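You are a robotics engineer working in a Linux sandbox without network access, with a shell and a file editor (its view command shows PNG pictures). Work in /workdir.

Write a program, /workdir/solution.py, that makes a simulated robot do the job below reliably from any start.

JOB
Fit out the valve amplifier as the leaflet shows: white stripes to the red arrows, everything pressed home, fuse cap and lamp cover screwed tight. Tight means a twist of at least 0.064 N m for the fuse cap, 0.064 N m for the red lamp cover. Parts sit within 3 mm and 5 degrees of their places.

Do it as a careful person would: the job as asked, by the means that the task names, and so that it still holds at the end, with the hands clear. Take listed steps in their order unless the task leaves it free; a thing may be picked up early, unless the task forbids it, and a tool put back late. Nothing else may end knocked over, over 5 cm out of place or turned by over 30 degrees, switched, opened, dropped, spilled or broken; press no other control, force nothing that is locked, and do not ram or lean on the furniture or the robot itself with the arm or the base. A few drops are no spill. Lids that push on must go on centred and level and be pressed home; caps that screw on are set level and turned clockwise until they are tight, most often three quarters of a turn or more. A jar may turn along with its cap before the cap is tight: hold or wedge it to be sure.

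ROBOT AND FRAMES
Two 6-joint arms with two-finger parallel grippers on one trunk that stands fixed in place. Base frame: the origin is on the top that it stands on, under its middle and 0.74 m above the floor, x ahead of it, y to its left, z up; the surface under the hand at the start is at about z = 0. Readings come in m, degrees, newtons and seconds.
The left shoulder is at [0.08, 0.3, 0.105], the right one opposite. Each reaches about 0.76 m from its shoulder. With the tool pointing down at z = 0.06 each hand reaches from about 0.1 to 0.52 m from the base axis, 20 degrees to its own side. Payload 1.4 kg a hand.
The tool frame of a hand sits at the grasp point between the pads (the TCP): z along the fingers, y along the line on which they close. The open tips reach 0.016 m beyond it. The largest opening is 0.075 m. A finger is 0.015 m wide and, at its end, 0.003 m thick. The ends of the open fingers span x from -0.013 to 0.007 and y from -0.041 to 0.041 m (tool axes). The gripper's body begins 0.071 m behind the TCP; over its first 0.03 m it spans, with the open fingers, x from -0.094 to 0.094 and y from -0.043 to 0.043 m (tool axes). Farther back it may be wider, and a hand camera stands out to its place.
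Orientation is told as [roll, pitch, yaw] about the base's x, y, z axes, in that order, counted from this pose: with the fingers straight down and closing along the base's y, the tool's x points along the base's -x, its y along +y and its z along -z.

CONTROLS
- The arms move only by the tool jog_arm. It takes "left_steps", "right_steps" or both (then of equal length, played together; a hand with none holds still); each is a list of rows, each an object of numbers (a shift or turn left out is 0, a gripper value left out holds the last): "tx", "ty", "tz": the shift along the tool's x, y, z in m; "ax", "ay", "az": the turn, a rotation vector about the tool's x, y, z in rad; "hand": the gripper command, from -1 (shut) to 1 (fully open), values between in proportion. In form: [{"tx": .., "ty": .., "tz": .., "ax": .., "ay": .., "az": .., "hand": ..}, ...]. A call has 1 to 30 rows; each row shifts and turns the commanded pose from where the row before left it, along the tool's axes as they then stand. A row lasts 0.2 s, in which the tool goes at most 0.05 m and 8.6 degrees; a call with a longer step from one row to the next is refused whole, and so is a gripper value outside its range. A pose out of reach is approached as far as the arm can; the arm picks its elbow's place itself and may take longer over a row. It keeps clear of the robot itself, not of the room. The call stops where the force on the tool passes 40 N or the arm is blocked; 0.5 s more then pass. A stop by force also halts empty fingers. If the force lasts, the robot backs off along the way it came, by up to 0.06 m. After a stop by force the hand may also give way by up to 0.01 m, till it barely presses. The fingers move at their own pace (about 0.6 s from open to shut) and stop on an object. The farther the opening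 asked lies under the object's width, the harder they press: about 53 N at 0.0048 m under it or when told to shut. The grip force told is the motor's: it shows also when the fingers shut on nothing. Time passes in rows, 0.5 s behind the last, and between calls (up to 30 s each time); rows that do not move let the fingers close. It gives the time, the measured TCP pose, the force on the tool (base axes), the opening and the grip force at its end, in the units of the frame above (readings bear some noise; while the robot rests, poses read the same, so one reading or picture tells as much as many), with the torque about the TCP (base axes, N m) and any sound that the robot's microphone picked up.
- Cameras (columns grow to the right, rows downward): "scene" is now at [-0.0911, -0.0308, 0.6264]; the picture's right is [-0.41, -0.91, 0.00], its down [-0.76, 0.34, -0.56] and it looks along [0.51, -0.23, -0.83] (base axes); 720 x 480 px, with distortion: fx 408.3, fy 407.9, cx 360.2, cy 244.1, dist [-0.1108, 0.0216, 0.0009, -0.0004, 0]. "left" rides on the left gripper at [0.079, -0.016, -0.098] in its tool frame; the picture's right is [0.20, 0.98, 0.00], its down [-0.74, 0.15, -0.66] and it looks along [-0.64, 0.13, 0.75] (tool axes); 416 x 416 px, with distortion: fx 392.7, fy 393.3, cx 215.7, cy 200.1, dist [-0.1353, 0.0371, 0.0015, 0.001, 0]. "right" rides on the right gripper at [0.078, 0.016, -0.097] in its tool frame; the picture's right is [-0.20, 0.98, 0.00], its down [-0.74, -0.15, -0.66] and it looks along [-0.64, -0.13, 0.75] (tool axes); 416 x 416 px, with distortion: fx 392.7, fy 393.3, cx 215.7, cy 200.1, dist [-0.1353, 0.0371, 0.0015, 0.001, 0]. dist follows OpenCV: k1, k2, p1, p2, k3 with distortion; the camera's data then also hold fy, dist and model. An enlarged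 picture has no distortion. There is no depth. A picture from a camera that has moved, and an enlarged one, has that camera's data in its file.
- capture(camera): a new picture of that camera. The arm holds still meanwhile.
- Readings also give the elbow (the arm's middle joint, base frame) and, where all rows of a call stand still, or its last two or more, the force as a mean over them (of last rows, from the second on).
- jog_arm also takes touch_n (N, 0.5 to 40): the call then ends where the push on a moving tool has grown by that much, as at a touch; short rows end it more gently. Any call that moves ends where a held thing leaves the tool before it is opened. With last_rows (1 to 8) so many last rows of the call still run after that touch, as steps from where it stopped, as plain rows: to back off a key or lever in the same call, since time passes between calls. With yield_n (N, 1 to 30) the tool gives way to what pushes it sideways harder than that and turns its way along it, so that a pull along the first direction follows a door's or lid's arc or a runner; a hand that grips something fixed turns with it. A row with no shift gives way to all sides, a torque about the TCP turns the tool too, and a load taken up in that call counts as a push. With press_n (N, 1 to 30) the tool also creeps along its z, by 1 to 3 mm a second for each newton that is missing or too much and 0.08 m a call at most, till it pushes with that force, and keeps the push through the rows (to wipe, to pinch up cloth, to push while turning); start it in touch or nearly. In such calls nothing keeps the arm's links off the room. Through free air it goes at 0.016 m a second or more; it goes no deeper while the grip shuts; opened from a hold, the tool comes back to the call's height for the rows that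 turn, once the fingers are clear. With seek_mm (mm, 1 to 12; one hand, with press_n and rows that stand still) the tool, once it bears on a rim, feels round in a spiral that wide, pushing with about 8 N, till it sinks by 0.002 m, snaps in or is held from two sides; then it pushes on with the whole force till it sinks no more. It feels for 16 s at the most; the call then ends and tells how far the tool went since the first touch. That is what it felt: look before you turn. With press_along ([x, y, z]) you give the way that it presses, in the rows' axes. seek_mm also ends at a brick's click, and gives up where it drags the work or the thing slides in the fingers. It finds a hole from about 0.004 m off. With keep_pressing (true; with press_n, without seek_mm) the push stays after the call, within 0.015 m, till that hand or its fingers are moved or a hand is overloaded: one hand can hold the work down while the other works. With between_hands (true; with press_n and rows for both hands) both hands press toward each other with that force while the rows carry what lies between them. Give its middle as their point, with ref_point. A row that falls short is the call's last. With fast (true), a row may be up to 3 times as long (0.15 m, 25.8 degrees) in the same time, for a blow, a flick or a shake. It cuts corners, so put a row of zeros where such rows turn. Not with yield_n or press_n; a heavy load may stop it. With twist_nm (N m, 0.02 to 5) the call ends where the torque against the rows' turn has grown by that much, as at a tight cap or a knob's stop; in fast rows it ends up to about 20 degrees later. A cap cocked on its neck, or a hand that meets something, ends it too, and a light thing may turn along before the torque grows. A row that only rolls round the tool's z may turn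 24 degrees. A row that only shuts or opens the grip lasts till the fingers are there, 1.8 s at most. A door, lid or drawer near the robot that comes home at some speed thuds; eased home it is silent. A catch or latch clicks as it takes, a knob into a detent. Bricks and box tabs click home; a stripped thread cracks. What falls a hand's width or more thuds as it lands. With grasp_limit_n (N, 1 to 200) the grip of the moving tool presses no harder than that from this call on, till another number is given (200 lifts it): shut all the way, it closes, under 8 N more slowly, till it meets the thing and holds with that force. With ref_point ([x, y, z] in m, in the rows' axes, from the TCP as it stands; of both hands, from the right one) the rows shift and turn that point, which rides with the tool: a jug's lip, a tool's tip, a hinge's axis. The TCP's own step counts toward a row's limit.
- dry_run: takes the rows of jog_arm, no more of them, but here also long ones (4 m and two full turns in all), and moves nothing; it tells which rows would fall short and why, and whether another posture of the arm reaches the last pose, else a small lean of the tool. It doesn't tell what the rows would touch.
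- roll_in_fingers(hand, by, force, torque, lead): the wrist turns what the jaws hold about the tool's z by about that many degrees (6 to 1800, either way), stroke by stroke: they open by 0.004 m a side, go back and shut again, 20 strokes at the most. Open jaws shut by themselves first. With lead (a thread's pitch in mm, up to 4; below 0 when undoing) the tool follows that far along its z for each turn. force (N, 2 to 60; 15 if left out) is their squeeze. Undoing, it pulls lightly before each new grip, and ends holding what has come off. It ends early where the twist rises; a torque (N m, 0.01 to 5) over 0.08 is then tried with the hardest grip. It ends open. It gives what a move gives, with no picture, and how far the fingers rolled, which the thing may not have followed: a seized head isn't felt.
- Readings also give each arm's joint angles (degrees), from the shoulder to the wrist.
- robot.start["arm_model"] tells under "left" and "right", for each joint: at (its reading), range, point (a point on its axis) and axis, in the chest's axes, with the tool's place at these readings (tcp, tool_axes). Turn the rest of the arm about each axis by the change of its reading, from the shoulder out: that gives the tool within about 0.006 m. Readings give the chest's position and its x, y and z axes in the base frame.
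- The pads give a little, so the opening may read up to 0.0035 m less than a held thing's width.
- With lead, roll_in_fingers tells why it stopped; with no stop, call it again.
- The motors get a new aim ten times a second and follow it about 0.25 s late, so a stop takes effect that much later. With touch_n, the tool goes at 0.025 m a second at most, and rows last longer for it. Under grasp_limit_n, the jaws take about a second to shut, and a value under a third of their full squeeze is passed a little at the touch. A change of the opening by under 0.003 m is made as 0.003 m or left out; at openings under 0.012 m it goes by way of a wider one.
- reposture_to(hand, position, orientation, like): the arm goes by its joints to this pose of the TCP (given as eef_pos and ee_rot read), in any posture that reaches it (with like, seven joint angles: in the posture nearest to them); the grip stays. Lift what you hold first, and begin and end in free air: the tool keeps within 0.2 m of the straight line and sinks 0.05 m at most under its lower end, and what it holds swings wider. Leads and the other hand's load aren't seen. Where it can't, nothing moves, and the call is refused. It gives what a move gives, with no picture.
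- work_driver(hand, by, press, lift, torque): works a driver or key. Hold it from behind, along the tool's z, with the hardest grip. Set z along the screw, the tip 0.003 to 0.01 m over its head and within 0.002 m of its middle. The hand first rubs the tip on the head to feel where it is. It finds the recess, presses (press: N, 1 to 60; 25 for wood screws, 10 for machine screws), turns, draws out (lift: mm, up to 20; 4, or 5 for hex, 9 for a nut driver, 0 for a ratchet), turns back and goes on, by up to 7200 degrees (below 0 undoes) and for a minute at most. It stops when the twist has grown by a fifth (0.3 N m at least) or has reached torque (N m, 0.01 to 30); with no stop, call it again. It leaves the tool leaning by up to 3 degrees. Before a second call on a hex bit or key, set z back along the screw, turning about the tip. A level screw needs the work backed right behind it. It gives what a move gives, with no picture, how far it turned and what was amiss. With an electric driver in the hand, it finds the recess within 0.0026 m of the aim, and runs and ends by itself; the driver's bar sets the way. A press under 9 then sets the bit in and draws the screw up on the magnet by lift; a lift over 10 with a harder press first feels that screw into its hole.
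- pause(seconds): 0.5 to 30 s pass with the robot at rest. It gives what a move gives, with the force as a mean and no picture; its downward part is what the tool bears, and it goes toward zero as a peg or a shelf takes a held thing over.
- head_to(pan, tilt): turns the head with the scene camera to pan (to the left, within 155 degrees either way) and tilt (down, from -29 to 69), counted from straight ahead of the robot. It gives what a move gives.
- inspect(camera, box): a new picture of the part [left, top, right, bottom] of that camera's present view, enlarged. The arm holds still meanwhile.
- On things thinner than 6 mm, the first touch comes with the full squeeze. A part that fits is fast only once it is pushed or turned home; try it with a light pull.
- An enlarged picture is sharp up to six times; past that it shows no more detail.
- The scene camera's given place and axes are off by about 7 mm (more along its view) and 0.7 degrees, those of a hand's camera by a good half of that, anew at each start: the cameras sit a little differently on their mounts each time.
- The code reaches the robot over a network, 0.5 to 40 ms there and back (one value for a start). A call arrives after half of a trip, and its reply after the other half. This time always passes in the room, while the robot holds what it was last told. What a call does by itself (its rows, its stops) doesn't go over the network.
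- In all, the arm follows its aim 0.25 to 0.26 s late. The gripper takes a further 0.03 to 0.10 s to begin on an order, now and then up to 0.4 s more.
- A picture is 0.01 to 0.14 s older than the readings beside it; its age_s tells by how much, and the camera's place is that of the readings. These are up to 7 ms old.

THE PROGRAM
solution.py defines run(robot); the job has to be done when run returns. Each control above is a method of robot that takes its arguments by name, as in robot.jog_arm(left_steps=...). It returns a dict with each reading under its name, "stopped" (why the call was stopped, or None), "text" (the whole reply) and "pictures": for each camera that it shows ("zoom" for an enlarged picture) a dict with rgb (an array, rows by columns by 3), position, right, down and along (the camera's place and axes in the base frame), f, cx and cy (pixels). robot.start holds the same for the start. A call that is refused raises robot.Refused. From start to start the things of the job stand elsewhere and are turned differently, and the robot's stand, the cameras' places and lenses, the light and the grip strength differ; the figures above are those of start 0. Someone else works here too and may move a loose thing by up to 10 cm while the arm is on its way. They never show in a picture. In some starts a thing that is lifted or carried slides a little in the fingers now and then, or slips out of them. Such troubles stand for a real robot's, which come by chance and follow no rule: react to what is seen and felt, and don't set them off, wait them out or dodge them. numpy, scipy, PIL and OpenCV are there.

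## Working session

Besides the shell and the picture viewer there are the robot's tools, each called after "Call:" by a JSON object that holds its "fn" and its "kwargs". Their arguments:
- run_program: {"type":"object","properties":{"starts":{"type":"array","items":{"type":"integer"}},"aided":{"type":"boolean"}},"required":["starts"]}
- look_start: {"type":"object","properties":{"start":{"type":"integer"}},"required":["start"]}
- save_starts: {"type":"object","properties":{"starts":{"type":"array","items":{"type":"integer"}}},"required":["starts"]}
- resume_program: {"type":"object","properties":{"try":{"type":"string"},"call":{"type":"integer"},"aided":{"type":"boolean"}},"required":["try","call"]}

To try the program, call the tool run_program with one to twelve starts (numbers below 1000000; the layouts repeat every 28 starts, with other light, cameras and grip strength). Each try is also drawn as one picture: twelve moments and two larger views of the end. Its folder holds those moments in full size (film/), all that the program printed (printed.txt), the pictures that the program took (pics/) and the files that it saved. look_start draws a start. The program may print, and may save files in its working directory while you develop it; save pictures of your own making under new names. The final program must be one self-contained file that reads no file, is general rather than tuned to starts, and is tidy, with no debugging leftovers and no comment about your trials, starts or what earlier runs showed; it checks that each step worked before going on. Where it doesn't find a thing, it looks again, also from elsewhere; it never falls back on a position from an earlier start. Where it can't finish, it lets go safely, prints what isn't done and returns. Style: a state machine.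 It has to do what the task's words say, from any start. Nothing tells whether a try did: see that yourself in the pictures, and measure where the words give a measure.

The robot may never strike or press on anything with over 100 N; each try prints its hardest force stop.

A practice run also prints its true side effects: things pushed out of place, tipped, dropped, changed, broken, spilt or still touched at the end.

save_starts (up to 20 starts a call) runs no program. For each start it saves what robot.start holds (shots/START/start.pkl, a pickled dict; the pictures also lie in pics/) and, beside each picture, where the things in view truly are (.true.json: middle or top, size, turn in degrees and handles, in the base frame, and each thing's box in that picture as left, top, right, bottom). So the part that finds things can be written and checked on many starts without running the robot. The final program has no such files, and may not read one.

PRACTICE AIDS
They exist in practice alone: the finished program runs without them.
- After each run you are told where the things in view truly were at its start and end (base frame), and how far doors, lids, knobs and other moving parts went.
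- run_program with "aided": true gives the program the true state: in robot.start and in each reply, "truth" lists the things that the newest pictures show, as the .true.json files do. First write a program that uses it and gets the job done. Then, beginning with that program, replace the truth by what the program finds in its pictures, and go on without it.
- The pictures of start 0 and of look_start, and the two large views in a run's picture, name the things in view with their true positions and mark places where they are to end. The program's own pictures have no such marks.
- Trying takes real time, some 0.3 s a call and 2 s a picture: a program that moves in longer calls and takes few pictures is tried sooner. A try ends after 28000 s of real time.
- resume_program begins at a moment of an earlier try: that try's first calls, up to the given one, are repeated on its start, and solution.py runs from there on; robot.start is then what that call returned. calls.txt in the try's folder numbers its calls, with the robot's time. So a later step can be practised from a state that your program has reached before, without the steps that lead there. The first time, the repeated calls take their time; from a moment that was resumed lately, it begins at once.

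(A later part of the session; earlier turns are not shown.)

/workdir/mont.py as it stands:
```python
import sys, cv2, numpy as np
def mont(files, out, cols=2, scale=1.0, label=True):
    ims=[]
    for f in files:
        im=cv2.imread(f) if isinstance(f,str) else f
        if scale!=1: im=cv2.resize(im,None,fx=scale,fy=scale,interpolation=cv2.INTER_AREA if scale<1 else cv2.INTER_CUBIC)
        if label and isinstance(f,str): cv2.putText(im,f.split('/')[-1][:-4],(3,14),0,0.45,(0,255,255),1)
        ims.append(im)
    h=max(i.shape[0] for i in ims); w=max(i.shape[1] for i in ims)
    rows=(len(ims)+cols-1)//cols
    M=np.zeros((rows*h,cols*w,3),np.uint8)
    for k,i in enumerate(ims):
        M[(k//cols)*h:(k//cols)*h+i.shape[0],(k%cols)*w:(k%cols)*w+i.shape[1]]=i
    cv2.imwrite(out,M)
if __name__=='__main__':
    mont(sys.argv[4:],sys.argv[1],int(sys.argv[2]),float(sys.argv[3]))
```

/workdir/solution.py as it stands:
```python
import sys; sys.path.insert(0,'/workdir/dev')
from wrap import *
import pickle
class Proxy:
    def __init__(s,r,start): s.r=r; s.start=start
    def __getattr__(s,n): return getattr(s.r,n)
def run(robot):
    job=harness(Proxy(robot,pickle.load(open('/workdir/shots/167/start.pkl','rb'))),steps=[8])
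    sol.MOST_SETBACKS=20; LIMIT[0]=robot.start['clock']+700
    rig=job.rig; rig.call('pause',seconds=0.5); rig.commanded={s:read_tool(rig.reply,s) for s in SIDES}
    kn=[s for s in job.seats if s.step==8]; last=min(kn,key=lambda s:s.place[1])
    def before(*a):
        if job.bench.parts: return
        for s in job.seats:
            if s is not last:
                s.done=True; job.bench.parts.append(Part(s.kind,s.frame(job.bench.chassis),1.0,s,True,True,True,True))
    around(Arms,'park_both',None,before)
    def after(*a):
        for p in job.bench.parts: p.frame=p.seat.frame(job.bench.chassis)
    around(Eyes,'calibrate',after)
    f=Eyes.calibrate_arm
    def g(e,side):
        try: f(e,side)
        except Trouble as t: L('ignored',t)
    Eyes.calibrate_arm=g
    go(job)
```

Call:
{"fn": "resume_program", "kwargs": {"try": "052_start167", "call": 1526}}

```text
start 167: the program ran to its end; ended at 2267 s after 277 calls; force stops 0; side effects: none; picture: runs/054_start167/film.png
truly, at the start (base frame, m): white fuse middle [0.268, -0.538, 0.024], turned -90.0 degrees; pilot bulb middle [0.245, -0.555, 0.021], turned -54.0 degrees; tall valve middle [0.163, -0.217, 0.015], turned 115.0 degrees; tall valve middle [0.391, -0.021, 0.058], turned -90.0 degrees; rectifier valve middle [0.169, -0.028, 0.017], turned -37.0 degrees; blue capacitor middle [0.541, 0.039, 0.017], turned -89.0 degrees; blue capacitor middle [0.479, 0.091, 0.017], turned -96.0 degrees; short valve middle [0.663, 0.012, 0.014], turned 65.0 degrees; short valve middle [0.204, 0.142, 0.014], turned 170.0 degrees; short valve middle [0.475, -0.089, 0.014], turned 135.0 degrees; valve shield middle [0.335, -0.509, 0.026], turned 43.0 degrees; valve shield middle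 [0.325, -0.717, 0.018], turned -32.0 degrees; valve shield middle [0.555, -0.607, 0.018], turned -101.0 degrees; fuse cap middle [0.059, -0.462, 0.009], turned 142.0 degrees; red lamp cover middle [0.394, -0.586, 0.017], turned -109.0 degrees; cream knob middle [0.194, -0.628, 0.009], turned -123.0 degrees
truly, at the end (base frame, m): tall valve middle [0.403, -0.244, 0.095], turned -92.0 degrees; tall valve middle [0.403, -0.182, 0.095], turned -90.0 degrees; rectifier valve middle [0.403, -0.31, 0.1], turned -90.0 degrees; blue capacitor middle [0.339, -0.34, 0.086], turned -89.0 degrees; blue capacitor middle [0.339, -0.402, 0.086], turned -90.0 degrees; short valve middle [0.339, -0.266, 0.083], turned -91.0 degrees; short valve middle [0.339, -0.142, 0.083], turned -92.0 degrees; short valve middle [0.339, -0.204, 0.083], turned -91.0 degrees; valve shield middle [0.339, -0.204, 0.09], turned -167.0 degrees; valve shield middle [0.339, -0.142, 0.09], turned -116.0 degrees; valve shield middle [0.339, -0.266, 0.09], turned -114.0 degrees; fuse cap middle [0.277, -0.364, 0.084], turned -84.0 degrees; red lamp cover middle [0.277, -0.426, 0.076], turned -155.0 degrees; cream knob middle [0.277, -0.128, 0.068], turned 92.0 degrees; cream knob middle [0.703, -0.035, 0.01], turned 106.0 degrees; cream knob middle [0.277, -0.18, 0.068], turned -144.0 degrees
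approach: the cream knob does not show from above the hold
approach: the cream knob does not show from above the hold
make_room: no cream knob shows where it was expected
Not done: step 8, a cream knob.
```

```bash
cd /workdir; cp bak/solution_052.py solution.py; cut -c1-200 runs/054_start167/log.txt | uniq -f1 | head -120; ls runs/054_start167/m | head -30
```

```text
1949 ignored the left hand's camera does not find the chassis
1953    resync off [ 3.6  0.4 -4.6] moved [ 0.   0.1 -0.1] 0.7s
1978 ignored the right hand's camera does not find the chassis
1978 prepare cpu 2.1 
1979 check_chassis cpu 0.1 
1987    rack scene n 8 True el 56 d [-0.4 -2.6] 1.0 cam moved [0.1 0.  0.1] [ 0.  -0.1 -0. ]
1987 survey cpu 5.1 [] unseen 864
1987 search cpu 0.0 [] unseen 864
1987 choose cpu 2.4 
1997    check #1 q 0.50 moved [ 8.1 10.5 -1.8] stripe 0 or 1 
1997 make_room cpu 2.9 
1997 choose cpu 2.8 
1997 make_room cpu 0.0 
1997 choose cpu 2.7 
1997 make_room cpu 0.0 
1997 choose cpu 2.7 
2012 check_chassis cpu 0.1 
2020    rack scene n 8 True el 56 d [ 1.6 -0. ] 0.2 cam moved [ 0.  0. -0.] [ 0. -0. -0.]
2020 survey cpu 4.3 ['cream knob'] unseen 856
2027 search cpu 0.2 ['cream knob'] unseen 740
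2030 search cpu 0.2 ['cream knob'] unseen 610
2032 search cpu 0.3 ['cream knob'] unseen 557
2036 search cpu 0.2 ['cream knob'] unseen 471
2039    resync off [ 0.6  1.9 -5.7] moved [-0.3  0.5 -0.3] 0.8s
2039 search cpu 0.2 ['cream knob'] unseen 374
2045    resync off [ 1.7  4.4 -1.8] moved [0.6 0.2 0.5] 0.7s
2045 search cpu 0.2 ['cream knob'] unseen 350
2048    resync off [ 5.5 -2.1 -3.1] moved [ 0.4 -0.9 -0.2] 0.7s
2048 search cpu 0.2 ['cream knob'] unseen 332
2055 search cpu 0.2 ['cream knob'] unseen 320
2057 search cpu 0.2 ['cream knob'] unseen 309
2063 search cpu 0.2 ['cream knob'] unseen 262
2069    resync off [-0.7 -0.4  4.5] moved [-0.9 -1.9 -0.1] 0.7s
2069 search cpu 0.3 ['cream knob'] unseen 214
2074 search cpu 0.3 ['cream knob'] unseen 168
2081 search cpu 0.7 ['cream knob'] unseen 129
2087 search cpu 0.2 ['cream knob'] unseen 120
2087 search cpu 0.2 ['cream knob'] unseen 65
2087 choose cpu 2.9 
2087 make_room cpu 0.0 
2087 choose cpu 2.9 
2087 make_room cpu 0.0 
2087 choose cpu 2.8 === cream knob at [369.1 248.7   9. ] stands 0 may_seat 1 cost 10.9 left
2101    check #2 q 0.35 moved [0. 0. 0.] stripe 0 or 1 
2101 TROUBLE in approach : the cream knob does not show from above the hold
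2101 recover cpu 0.0 
2101 search cpu 0.0 ['cream knob'] unseen 65
2101 choose cpu 2.7 
2111    check #3 q 0.49 moved [  0.7  -2.6 -11.2] stripe 0 or 1 
2111 make_room cpu 2.0 
2111 choose cpu 2.9 === cream knob at [361.8 243.5   7. ] stands 1 may_seat 1 cost 11.1 left
2122    check #4 q 0.18 moved [0. 0. 0.] stripe 0 or 1 
2122 TROUBLE in approach : the cream knob does not show from above the hold
2122 recover cpu 0.0 
2122 search cpu 0.0 ['cream knob'] unseen 64
2122 choose cpu 0.0 
2127 check_chassis cpu 0.1 
2127 choose cpu 2.8 
2133    check #5 q 0.35 moved [0. 0. 0.] stripe 0 or 1 
2133    GIVE UP cream knob [361.8 243.5   7. ]
2133 TROUBLE in make_room : no cream knob shows where it was expected
2137 recover cpu 0.0 
2139 search cpu 1.3 [] unseen 55
2139 search cpu 0.0 [] unseen 55
2139 choose cpu 2.7 
2146    check #6 q 0.56 moved [-3.9  4.1 -2.5] stripe 0 or 1 
2146 make_room cpu 3.5 
2146 choose cpu 2.7 
2146 make_room cpu 0.0 
2146 choose cpu 2.6 
2146 make_room cpu 0.0 
2146 choose cpu 2.9 
2161 check_chassis cpu 0.1 
2169    rack scene n 8 True el 56 d [1.4 0. ] 0.2 cam moved [-0.   0.  -0.1] [ 0.  0. -0.]
2169 survey cpu 5.8 ['cream knob'] unseen 853
2178 search cpu 0.2 ['cream knob'] unseen 730
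2180 search cpu 0.2 ['cream knob'] unseen 608
2183 search cpu 0.2 ['cream knob'] unseen 550
2186    resync off [0.2 0.4 5.1] moved [0.5 0.2 0.6] 0.7s
2186 search cpu 0.2 ['cream knob'] unseen 467
2189 search cpu 0.2 ['cream knob'] unseen 397
2195    resync off [0.9 5.2 0.1] moved [0.7 0.3 0.2] 0.7s
2195 search cpu 0.2 ['cream knob'] unseen 373
2202 search cpu 0.2 ['cream knob'] unseen 353
2208 search cpu 0.3 ['cream knob'] unseen 334
2213 search cpu 0.2 ['cream knob'] unseen 327
2219 search cpu 0.2 ['cream knob'] unseen 294
2226 search cpu 0.2 ['cream knob'] unseen 259
2229 search cpu 0.2 ['cream knob'] unseen 211
2234 search cpu 0.3 ['cream knob'] unseen 168
2241 search cpu 0.3 ['cream knob'] unseen 126
2245 search cpu 0.2 ['cream knob'] unseen 101
2245 search cpu 0.1 ['cream knob'] unseen 72
2245 choose cpu 2.6 
2245 make_room cpu 0.0 
2245 choose cpu 2.6 
2245 make_room cpu 0.0 
2245 choose cpu 2.6 
2245 make_room cpu 0.0 
2245 choose cpu 2.7 
2245 make_room cpu 0.0 
2245 choose cpu 2.6 
2245 make_room cpu 0.0 
2245 choose cpu 2.6 
2245 make_room cpu 0.0 
2245 choose cpu 2.7 
2245 make_room cpu 0.0 
2245 choose cpu 0.0 
2266 finish cpu 0.0 
2266 END real 1869 cpu 97 rss 330
001.jpg
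001.pkl
002.jpg
002.pkl
003.jpg
003.pkl
004.jpg
004.pkl
005.jpg
005.pkl
006.jpg
006.pkl
```

```bash
cd /workdir && rm -f /tmp/a.png; python3 mont.py /tmp/a.png 3 0.75 runs/054_start167/m/*.jpg; sed -n 1,400p src/60_vision.py
```

```text
# ----------------------------------------------------------------------------
# Finding the parts in pictures
# ----------------------------------------------------------------------------

PALETTE = {
    "mat": [(40, 56, 79), (30, 43, 62), (58, 82, 116)],
    "dim": [(23, 31, 42), (14, 20, 28)],
    "wood": [(132, 112, 84), (85, 71, 52), (170, 146, 110)],
    "blue": [(37, 62, 115), (19, 35, 72), (55, 92, 170), (85, 118, 190)],
    "black": [(22, 22, 24), (10, 10, 11), (33, 34, 36), (30, 27, 23)],
    "brown": [(84, 54, 42), (52, 33, 25), (115, 76, 58)],
    "red": [(110, 36, 35), (62, 14, 14), (150, 55, 53), (92, 22, 22)],
    "cloth": [(114, 56, 54), (70, 33, 32)],
    "cream": [(125, 122, 112), (88, 86, 78), (185, 181, 168)],
    "metal": [(98, 100, 105), (150, 153, 160), (215, 218, 228)],
    "smoke": [(51, 56, 62), (62, 62, 64)],
    "brass": [(44, 43, 21), (95, 65, 20)],
}
BLENDS = {"grey": ("black", "smoke", "metal"), "inside": ("black", "smoke"), "dark": ("red", "black", "brown"),
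          "pale": ("cream", "metal"), "steel": ("cream", "metal", "smoke"), "glass": ("dim", "wood"),
          "ground": ("mat", "dim", "wood")}
COLOURS = ["wood", "blue", "black", "brown", "red", "cream", "metal", "brass", *BLENDS]
SHADE_STEPS = 32
VIEW_STEP, FACE_SAMPLES, EDGE_SAMPLES = 10 * DEG, 110, 130
LEAST_MATCH, DOUBTFUL = 0.2, 0.7
END_ON = np.cos(27 * DEG)
CORES = (0.35, 0.5, 0.8)


def colour_place(rgb):
    """Coordinates in which shading moves a colour little."""
    log = np.log(np.asarray(rgb, np.float32) + 8)
    return np.stack([log[..., 0] - log[..., 1], log[..., 2] - log[..., 1], 0.25 * log.mean(-1)], -1) / 0.06


@functools.cache
def colour_table():
    """For each colour of 64 steps a channel, how much it is of each named colour (0 to 255)."""
    places = colour_place(np.indices((64, 64, 64)).reshape(3, -1).T * 4 + 2)
    misses = np.array([np.min([np.sum((places - shade) ** 2, 1) for shade in colour_place(shades)], 0) for shades in PALETTE.values()])
    shares = np.exp((misses.min(0) - misses) / (2 + misses.min(0)))
    shares = dict(zip(PALETTE, shares / shares.sum(0)))
    return np.array([255 * sum(shares[name] for name in BLENDS.get(colour, [colour])) for colour in COLOURS]).astype(np.uint8)


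def white_balance(picture, site, screens):
    """Gains that give the mat its own colour, or None where too little of it shows."""
    pixels = np.stack(np.meshgrid(*[np.linspace(4, size - 5, 30) for size in picture.size]), -1).reshape(-1, 2)
    places = picture.on_level(pixels, 0.001)
    bare = (picture.rays(pixels)[:, 2] < 0) & on_mat(site, places) & ~screens.hide(picture.frame[:3, 3], places)
    colours = sample(cv2.blur(picture.rgb, (7, 7)), pixels[bare]).astype(float)
    blueness = colour_place(colours) @ (-1, 1, 0)
    colours = colours[(blueness > 5) & (blueness < 14)]
    return np.divide(PALETTE["mat"][0], np.median(colours, axis=0)) if len(colours) > 60 else None


class Sight:
    """A picture sorted by colour, with the known things that stand in its way."""

    def __init__(self, picture, gains, screens):
        self.picture, self.screens = picture, screens
        balanced = cv2.GaussianBlur(picture.rgb * np.float32(gains), (0, 0), 0.7)
        steps = np.minimum(balanced, 255).astype(np.int32) >> 2
        self.shares = colour_table()[:, steps @ (4096, 64, 1)].reshape(-1, picture.size[0])
        self.shades = np.minimum(SHADE_STEPS * balanced, 65535).astype(np.uint16)

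    @property
    def eye(self):
        return self.picture.frame[:3, 3]

    def rgb(self, pixels):
        return sample(self.shades, pixels) / np.float32(SHADE_STEPS)

    def layer(self, colour):
        height = self.picture.size[1]
        return self.shares[COLOURS.index(colour) * height:][:height]

    def share(self, pixels, colours):
        """How much the pixels are of these colours, which are given by their numbers."""
        inside = np.clip(pixels, 0, self.picture.size - 1)
        inside[..., 1] += colours * self.picture.size[1]
        return sample(self.shares, inside) / np.float32(255)

    def sees(self, points):
        return self.picture.holds(self.picture.project(points), 2) & ~self.screens.hide(self.eye, points)

    def edge_scores(self, points, outward, colours, width):
        """How clearly a colour ends at these points."""
        step = outward * max(width, 1.3 * self.picture.scale_at(points.reshape(-1, 3)[0]))
        inner, outer = self.picture.project(points - step), self.picture.project(points + step)
        contrast = np.linalg.norm(np.sqrt(self.rgb(inner)) - np.sqrt(self.rgb(outer)), axis=-1)
        inner_share = self.share(inner, colours)
        return 0.5 * (inner_share - self.share(outer, colours)) + 0.5 * np.tanh(contrast / 2.5) * (0.4 + 0.6 * inner_share)


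@functools.cache
def part_view(kind, step):
    """Samples of a part as seen from its +x side, at so many steps from its axis.

    Each row holds a point, the outward way there and the colour's number; first come samples of faces, then of edges.
    """
    cell = kind.length / 200
    rings = []
    for (z0, r0, _), (z1, r1, colour) in zip(kind.look, kind.look[1:]):
        if colour is None and z1 < z0:
            continue
        count = 2 + int(np.hypot(z1 - z0, r1 - r0) * MM / cell * 1.5)
        rings += [(z * MM, r * MM, COLOURS.index(colour) if colour else -1) for z, r in np.linspace((z0, r0), (z1, r1), count)]
    z, radius, colours = np.float32(rings).T[..., None]
    around = np.linspace(0, 2 * np.pi, int(10 * kind.radius / cell), dtype=np.float32)
    table = np.stack(np.broadcast_arrays(radius * np.cos(around), radius * np.sin(around), z, colours), -1).reshape(-1, 4)
    axes = np.float32(axis_turn(1, step * VIEW_STEP))
    seen = table[:, :3] @ axes
    order = np.argsort(seen[:, 2] - (table[:, 3] == COLOURS.index("glass")), kind="stable")
    cells = np.round((seen[order, :2] - seen[:, :2].min(0)) / cell).astype(int) + 6
    index = np.full(cells.max(0) + 7, -1)
    index[cells[:, 0], cells[:, 1]] = order
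    labels = np.where(index < 0, -2, table[index, 3])
    faces, edges = [], []
    for colour in np.unique(labels[labels >= 0]):
        patch = cv2.medianBlur((labels == colour).astype(np.uint8), 3)
        rim = (patch > cv2.erode(patch, np.ones((3, 3)))) & (labels == colour)
        rim &= cv2.dilate((labels == -1).astype(np.uint8), np.ones((5, 5))) == 0
        slope = unit(-np.stack(np.gradient(cv2.GaussianBlur(patch.astype(np.float32), (0, 0), 2)), -1)) @ axes.T[:2]
        faces.append(np.insert(table[index[labels == colour]], [3, 3, 3], 0, axis=1))
        edges.append(np.column_stack([table[index[rim], :3] + 0.4 * cell * slope[rim], slope[rim], table[index[rim], 3]]))
    chance, faces, edges = np.random.default_rng(step), np.concatenate(faces), np.concatenate(edges)
    return np.concatenate([chance.choice(rows, count, replace=len(rows) < count)
                           for rows, count in ((faces, FACE_SAMPLES), (edges if len(edges) else faces, EDGE_SAMPLES))])


def agreement(sight, kind, feet, axes, width, alike=True):
    """How well poses of a part agree with a picture, and how much of each shows; poses that are alike share one view."""
    toward = unit(sight.eye - feet - axes * kind.length / 2)
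    side = unit(np.cross(axes, toward))
    steps = np.round(np.arccos(np.clip(np.sum(toward * axes, -1), -1, 1)) / VIEW_STEP).astype(int)
    view = np.array([part_view(kind, step) for step in (steps[:1] if alike else steps)])
    turns = np.stack([np.cross(side, axes), side, axes], -2)
    points, colours = feet[:, None] + view[..., :3] @ turns, view[..., 6]
    faces, edges = np.s_[:, :FACE_SAMPLES], np.s_[:, FACE_SAMPLES:]
    shows = sight.sees(points[:len(view)])
    face_scores = (1.5 * sight.share(sight.picture.project(points[faces]), colours[faces]) - 0.5) * shows[faces]
    edge_scores = sight.edge_scores(points[edges], view[edges][..., 3:6] @ turns, colours[edges], width) * shows[edges]
    return 0.4 * face_scores.mean(1) + 0.6 * edge_scores.mean(1), 0.4 * shows[faces].mean(1) + 0.6 * shows[edges].mean(1)


def climb(score, spread, rounds=7, count=70):
    """The offsets that score best, by drawing ever closer round the best so far; the score is also told how close."""
    chance, best, scatter = np.random.default_rng(0), np.zeros(len(spread)), np.diag(spread)
    for turn in range(rounds):
        draws = chance.normal(size=(count // 2, len(best))) @ scatter
        draws = best + np.concatenate([0 * draws[:1], draws, -draws])
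        leaders = draws[np.argsort(-score(draws, 0.6 ** turn))[:count // 8]]
        best = leaders.mean(0)
        scatter = np.linalg.cholesky(0.6 * np.atleast_2d(np.cov(leaders.T)) + np.diag(np.square(spread)) * (0.45 * 0.6 ** turn) ** 2).T
    return best


def fit_part(sights, kind, poses, spread, reach, rounds=7):
    """The best foot and axis among those that a function makes of offsets."""
    def score(offsets, closeness):
        feet, axes = poses(offsets)
        stray = 0.002 * np.sum((offsets / spread) ** 2, 1)
        return sum(agreement(sight, kind, feet, axes, reach * closeness)[0] for sight in sights) - stray

    feet, axes = poses(climb(score, spread, rounds)[None])
    return feet[0], axes[0]


def fit_resting(sights, bench, kind, foot, axis, reach):
    """Fits a part that stands, leans or lies about there."""
    middle, leans = foot + axis * kind.length / 2, abs(axis[2]) < 0.99
    if abs(axis[2]) > STANDING:
        def poses(offsets):
            shifts = np.pad(offsets, ((0, 0), (0, 1)))
            return foot + shifts * (not leans), unit(axis + shifts * leans * 2 / kind.length)
        return fit_part(sights, kind, poses, [reach, reach], reach / 2)

    def poses(offsets):
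        return bench.laid(kind, middle + offsets * (1, 1, 0), heading(axis) + offsets[:, 2])
    return fit_part(sights, kind, poses, [reach, reach, 2.5 * reach / kind.length], reach / 2)


def bare_share(sight, bench, part):
    """The share of a part's outline beyond which the ground shows, of that where it should; the deck has no colour to tell by."""
    pixels = sight.picture.project(part.corners())
    if pixels.min() < -2000:
        return 0.0
    outline = pixels[ConvexHull(pixels).vertices]
    lengths = np.cumsum(np.linalg.norm(outline - np.roll(outline, 1, 0), axis=1))
    outline = np.column_stack([np.interp(np.arange(40) / 40 * lengths[-1], lengths, row, period=lengths[-1]) for row in outline.T])
    outline += unit(outline - pixels.mean(0)) * 0.004 / sight.picture.scale_at(part.middle)
    places = bench.ground(sight, outline)
    shares = np.maximum(sight.share(outline, COLOURS.index("ground")), places[:, 2] > DECK_Z)[sight.sees(places) & bench.is_open(places)]
    return (shares.sum() + 2) / (len(shares) + 6)


def quality_of(sight, bench, part):
    """How surely a picture shows this part: it has to match, to be mostly in view and to stand out from the ground."""
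    score, shown = agreement(sight, part.kind, part.frame[None, :3, 3], part.frame[None, :3, 2], 0.0008)
    return float(score[0] / max(shown[0], 0.8) * np.clip((bare_share(sight, bench, part) - 0.2) / 0.55, 0, 1))


def spots(sight, bench, kind):
    """Pixels round which a picture has the kind's mark colour in front of open ground, outside of the known parts."""
    picture, layer = sight.picture, sight.layer(kind.mark[0]).astype(np.float32)
    for outline in (picture.project(part.corners()) for part in bench.parts if part.sure):
        if outline.min() > -2000:
            cv2.fillConvexPoly(layer, cv2.convexHull(np.round(outline).astype(np.int32)), 0)
    level = picture.on_level(picture.size / 2, kind.radius)[0]
    size = max(3, int(0.8 * min(kind.radius, 0.011) / min(picture.scale_at(level), 0.002)) | 1)
    patches = cv2.GaussianBlur(layer, (0, 0), size / 2.5) + cv2.GaussianBlur(layer, (0, 0), size) / 2
    rows, columns = np.nonzero((patches == cv2.dilate(patches, np.ones((2 * size + 1, 2 * size + 1)))) & (patches > 140))
    pixels = np.column_stack([columns, rows]).astype(float)
    pixels = pixels[picture.holds(pixels, 1.5 * size)]
    if not len(pixels):
        return pixels
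    places = bench.ground(sight, pixels)
    ring = circle(16) @ picture.frame[:3, :3].T
    around = picture.project(places[:, None] + ring * (kind.radius + min(kind.length / 2, 0.018)))
    bare = (sight.share(around, COLOURS.index("ground")).mean(1) > 0.15) | (places[:, 2] > DECK_Z) & (kind is not FUSE)
    inside = on_mat(bench.site, picture.on_level(pixels, kind.radius))
    return pixels[(picture.rays(pixels)[:, 2] < 0) & inside & sight.sees(places) & bare]


def likelihood(kind, feet, axes):
    """A penalty for ways of resting that a part would hardly come to."""
    upright, lying = axes[..., 2] > STANDING, abs(axes[..., 2]) <= STANDING
    if kind.stripe:
        usual = lying | upright & (feet[..., 2] > 0.004)
    else:
        usual = upright if kind in STANDERS else lying
    return np.where(usual, -0.04 * (upright & (axes[..., 2] < 0.99)), -0.12)


def explain(sight, bench, kind, pixel, solids):
    """The poses of a part that best explain a spot of its mark colour, best first."""
    mark, level = kind.mark[1] * MM, circle(24)
    tops = np.array([DECK_Z] if bench.ground(sight, pixel[None])[0, 2] > DECK_Z else [0.0, TRAY_TOP, RACK_TOP])
    places = np.concatenate([sight.picture.on_level(pixel, kind.radius + top) for top in tops])
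    misfits = abs(bench.level_at(places) - tops)
    places = places[misfits == misfits.min()]
    slides = (-0.026, -0.013, 0, 0.013, 0.026) if kind in (SHIELD, CAPACITOR) else (0,)
    middles = np.concatenate([place + level * (kind.length / 2 - mark + slide) for place in places for slide in slides])
    feet, axes = bench.laid(kind, middles, np.resize(heading(level), len(middles)))
    for upright in (True, False) if kind in (SHIELD, KNOB, CAPACITOR, CAP) else (True,):
        for height in (mark - kind.length / 4, mark, mark + kind.length / 4):
            ground = bench.stood(kind, sight.picture.on_level(pixel, tops[0] + height)[0])[0][2]
            foot, axis = bench.stood(kind, sight.picture.on_level(pixel, ground + height)[0], upright)
            feet, axes = np.vstack([feet, foot]), np.vstack([axes, axis])
    if kind.stripe and bench.level_at(foot) == RACK_TOP:
        hole = bench.hole_near(sight.picture.on_level(pixel, RACK_FOOT + mark)[0])
        feet, axes = np.vstack([feet, np.tile(hole, (len(level), 1))]), np.vstack([axes, unit(UP + 0.3 * level)])
    scores, shown = agreement(sight, kind, feet, axes, 0.25 * kind.radius, alike=False)
    cores = feet[:, None] + axes[:, None] * np.array(CORES)[:, None] * kind.length
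    scores += likelihood(kind, feet, axes)
    scores[(gaps(solids, cores, 0.4 * kind.radius, floor=False) < 0) | (shown < 0.4)] = -1
    fits = []
    while len(fits) < 3 and scores.max() > max([0.2] + [0.6 * part.quality for part in fits]):
        best = np.argmax(scores)
        foot, axis = fit_resting([sight], bench, kind, feet[best], axes[best], 0.3 * kind.radius + 0.001)
        fits.append(Part(kind, resting_frame(foot, axis)))
        fits[-1].quality = quality_of(sight, bench, fits[-1]) + likelihood(kind, foot, axis)
        scores[axes @ axes[best] > 0.8] = -1
    fits.sort(key=lambda part: -part.quality)
    return [part for part in fits if part.quality > max(LEAST_MATCH, 0.8 * fits[0].quality)]


def overlap(first, second):
    cores = first.point(np.array([0.2, 0.5, 0.8]) * first.kind.length)
    return gaps(second.solids(), cores, 0.5 * first.kind.radius, floor=False) < 0


def find_parts(sights, bench, kinds):
    """Parts of these kinds that show and do not overlap, best first."""
    solids, found = bench.fixtures() + [solid for part in bench.parts if part.sure for solid in part.solids()], []
    for kind in kinds:
        seeds = [(sight, pixel) for sight in sights for pixel in spots(sight, bench, kind)]
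        for sight, pixel in sorted(seeds, key=lambda seed: np.max(abs(seed[1] / seed[0].picture.size - 0.5))):
            sure = [solid for part in found if part.quality > part.kind.least + 0.05 for solid in part.solids()]
            ray = np.linspace(*bench.ground(sight, pixel[None]), *sight.picture.on_level(pixel, 0.1), 30)
            for part in explain(sight, bench, kind, pixel, solids) if gaps(sure, ray, 0.002, floor=False) > 0 else ():
                part.quality = min(refit(sight, bench, part, 0.1 * kind.radius + 0.0012), 2.2 * part.quality)
                part.quality *= gaps(solids, part.point(np.array(CORES) * kind.length), 0.2 * kind.radius, floor=False) > 0
                if part.quality > DOUBTFUL * kind.least:
                    found.append(part)
                if part.sure:
                    break
    kept = []
    for part in sorted(found, key=lambda part: -part.quality / part.kind.least * part.kind.length ** 0.3):
        if not any(overlap(part, other) or overlap(other, part) for other in kept):
            kept.append(part)
    return kept


def study(sight, part):
    """Learns what a picture tells of a valve's stripe or of a shield's closed end."""
    if part.kind.stripe:
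        find_stripe(sight, part)
    if part.kind is SHIELD and not part.oriented:
        find_closed_end(sight, part)


def find_stripe(sight, part):
    """Turns a valve's frame to its stripe, or to where that can still be; returns whether it shows."""
    ring, step = circle(len(STRIPE_ANGLES)) @ part.frame[:3, :3].T, STRIPE_ANGLES[1]
    points = part.point(np.linspace(*part.kind.stripe, 9) * MM)[:, None] + 0.0143 * ring
    shows = sight.sees(points)
    if part.kind is CAPACITOR:
        shows &= ~Screens([part.solids()[1].corners()]).hide(sight.eye, points)
    facing = np.where(shows.sum(0) >= 4, ring @ unit(sight.eye - points.mean((0, 1))), 0.0)
    white = sight.rgb(sight.picture.project(points)).min(-1)
    ridges = np.ma.median(np.ma.array(white - np.maximum(np.roll(white, 4, 1), np.roll(white, -4, 1)), mask=~shows), 0).filled(0)
    ridges = np.where(facing > 0.25, ridges, 0.0)
    best = np.argmax(ridges)
    found = ridges[best] > 30
    if found:
        offsets = np.arange(-4, 5)
        weights = np.maximum(ridges.take(best + offsets, mode="wrap") - ridges[best] / 3, 0)
        turn, part.stripe_seen = best + offsets @ weights / weights.sum(), True
        part.no_stripe[:] = False
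    else:
        bare = facing > 0.45
        part.no_stripe = bare if np.all(part.no_stripe | bare) else part.no_stripe | bare
        turn = 0
        if part.no_stripe[0]:
            apart = abs(wrap(STRIPE_ANGLES[:, None] - STRIPE_ANGLES[part.no_stripe])).min(1)
            turn, part.stripe_seen = np.argmax(apart), False
            part.no_stripe = np.roll(part.no_stripe, -turn)
    part.frame = part.frame @ spun(turn * step)
    return found


def find_closed_end(sight, part):
    """Puts a shield the right way round if its nearer end shows: the closed one has a small hole."""
    facing = unit(sight.eye - part.middle) @ part.frame[:3, 2]
    face = part.frame @ pose(place=(0, 0, SHIELD.length * (facing > 0)))
    if abs(facing) < 0.35 or not sight.sees(apply(face, 0.011 * circle(8) + 0.001 * np.sign(facing) * UP)).all():
        return
    centres = level_grid((-0.008, 0.008), (-0.008, 0.008), 0.0, 0.0007).reshape(-1, 1, 3)
    rings = [np.sqrt(sight.rgb(sight.picture.project(apply(face, centres + radius * circle(20))))) for radius in (0.0038, 0.0061, 0.0087, 0.011)]
    inner, rim, outer = np.linalg.norm(np.diff(rings, axis=0), axis=-1)
    hole = np.percentile(rim - np.maximum(inner, outer), 35, axis=1).max()
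    if not 0.2 < hole < 0.5:
        if (hole > 0.3) != (facing > 0):
            part.move_to(part.point(SHIELD.length), -part.frame[:3, 2])
        part.oriented = True


def rack_holes(sight, rack, reach=0.024):
    """The holes of the rack that show within a reach of where they are expected, and their pixels."""
    picture, step = sight.picture, 0.0008
    grid = level_grid((-0.14, 0.14), (-0.08, 0.08), RACK_TOP, step)
    red = sight.rgb(picture.project(apply(rack, grid)))[..., 0] + 1
    wood = cv2.morphologyEx(red, cv2.MORPH_CLOSE, cv2.getStructuringElement(cv2.MORPH_ELLIPSE, (37, 37)))
    drawing = pattern(0.0145, step, 1, [(0, 0, 0.0105, 0)])
    match = cv2.matchTemplate(np.pad(np.clip(red / wood, 0.65, 0.9), len(drawing) // 2, mode="edge"), drawing, cv2.TM_CCOEFF_NORMED)
    holes, pixels = [], []
    for hole in np.insert(RACK_HOLES, 2, RACK_TOP, axis=1):
        score, cell = peak_of(np.where(np.linalg.norm(grid - hole, axis=-1) < reach + 0.003, match, -1)) or (0, np.zeros(2))
        centre = grid[0, 0] + np.append(cell, 0) * step
        rim = picture.project(apply(rack, centre + 0.011 * circle(12)))
        if score > 0.9 and np.linalg.norm(centre - hole) < reach and picture.holds(rim, 0).all():
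            holes.append(hole)
            pixels.append(picture.project(apply(rack, centre)))
    return np.reshape(holes, (-1, 3)), np.reshape(pixels, (-1, 2))


def find_fuse(sights, bench):
    """The fuse where it stands in one of the tray's stands, or None."""
    found = []
    for foot, sight in itertools.product(apply(bench.tray, np.insert(FUSE_STANDS, 2, TRAY_TOP, axis=1)), sights):
        if sight.sees(foot + 0.025 * UP):
            fuse = Part(FUSE, pose(place=foot))
            fuse.quality = refit(sight, bench, fuse)
            found.append(fuse)
    return max((fuse for fuse in found if fuse.quality > DOUBTFUL * FUSE.least), key=lambda fuse: fuse.quality, default=None)


def fit_outline(sights, frame, corners_for, colour):
    """Shifts and turns a flat-standing thing until its outline, which depends on the eye, meets the pictures."""
    shares = np.linspace(0.06, 0.94, 24)[:, None, None]

    def score(offsets, closeness):
        frames = frame @ pose(axis_turn(2, offsets[:, 2]), offsets * (1, 1, 0))
        total = 0
        for sight in sights:
            starts, ends, outward = corners_for(apply(inverse(frame), sight.eye))
            points = apply(frames, (starts + shares * (ends - starts)).reshape(-1, 3))
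            shows = sight.sees(points[0])
            if shows.any():
                ways = np.tile(outward, (len(shares), 1))[shows] @ frame[:3, :3].T
                total = total + sight.edge_scores(points[:, shows], ways, COLOURS.index(colour), 0.02 * closeness).sum(1)
        return total - 0.01 * np.sum(offsets ** 2, 1)

    return frame @ flat_pose(*climb(score, [0.018, 0.018, 3 * DEG], 9))
```

View /tmp/a.png

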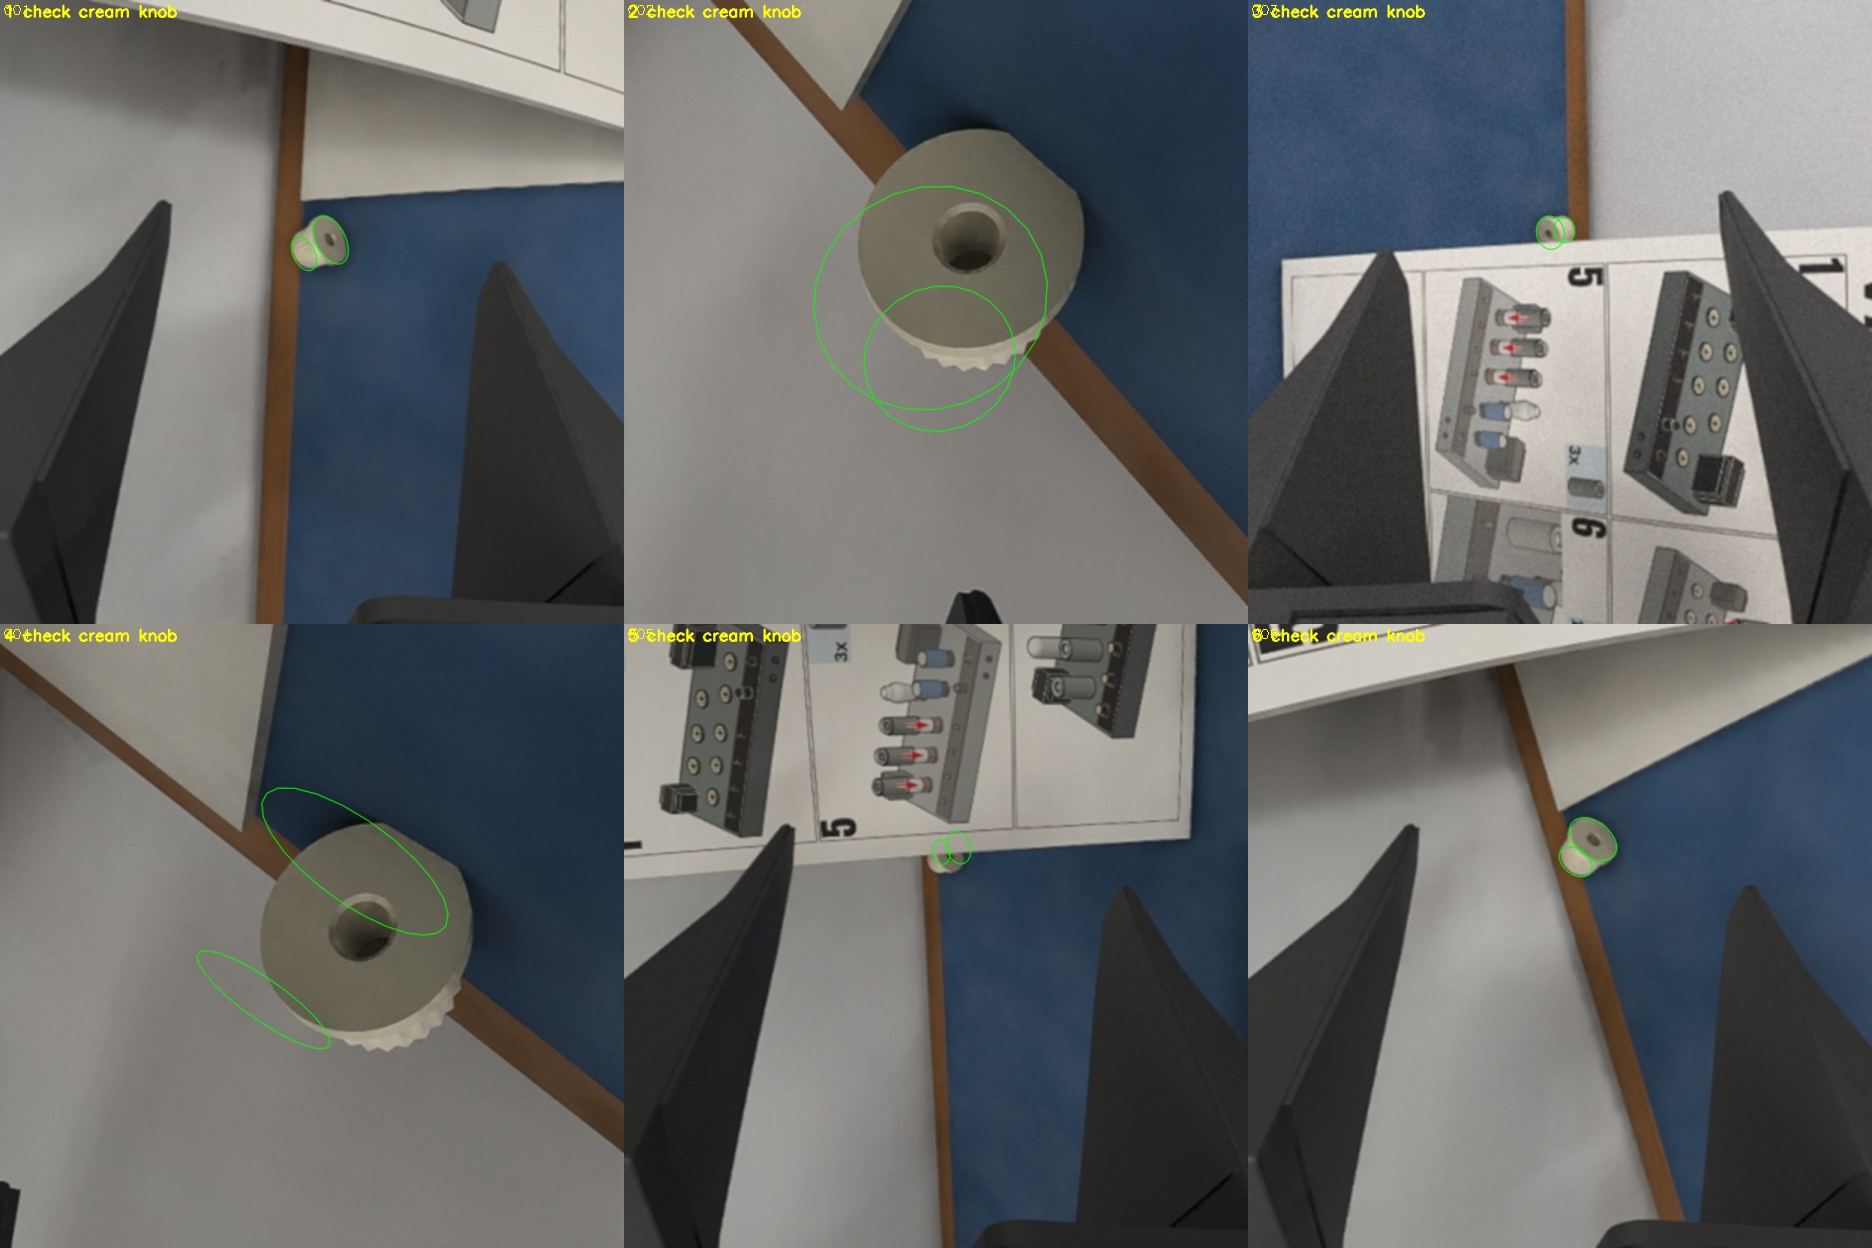

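```bash
cd /workdir && cmp solution.py runs/052_start190/solution.py && echo "solution.py is the file that was tried" && grep -nE "^(import|from) " solution.py && grep -ciE "pickle|imread|/workdir|truth" solution.py
```

```text
solution.py is the file that was tried
2:import contextlib
3:import copy
4:import enum
5:import functools
6:import itertools
7:from dataclasses import dataclass, field
9:import cv2
10:import numpy as np
11:from scipy.ndimage import minimum_filter1d
12:from scipy.sparse.csgraph import dijkstra
13:from scipy.spatial import ConvexHull
14:from scipy.spatial.transform import Rotation
0
```

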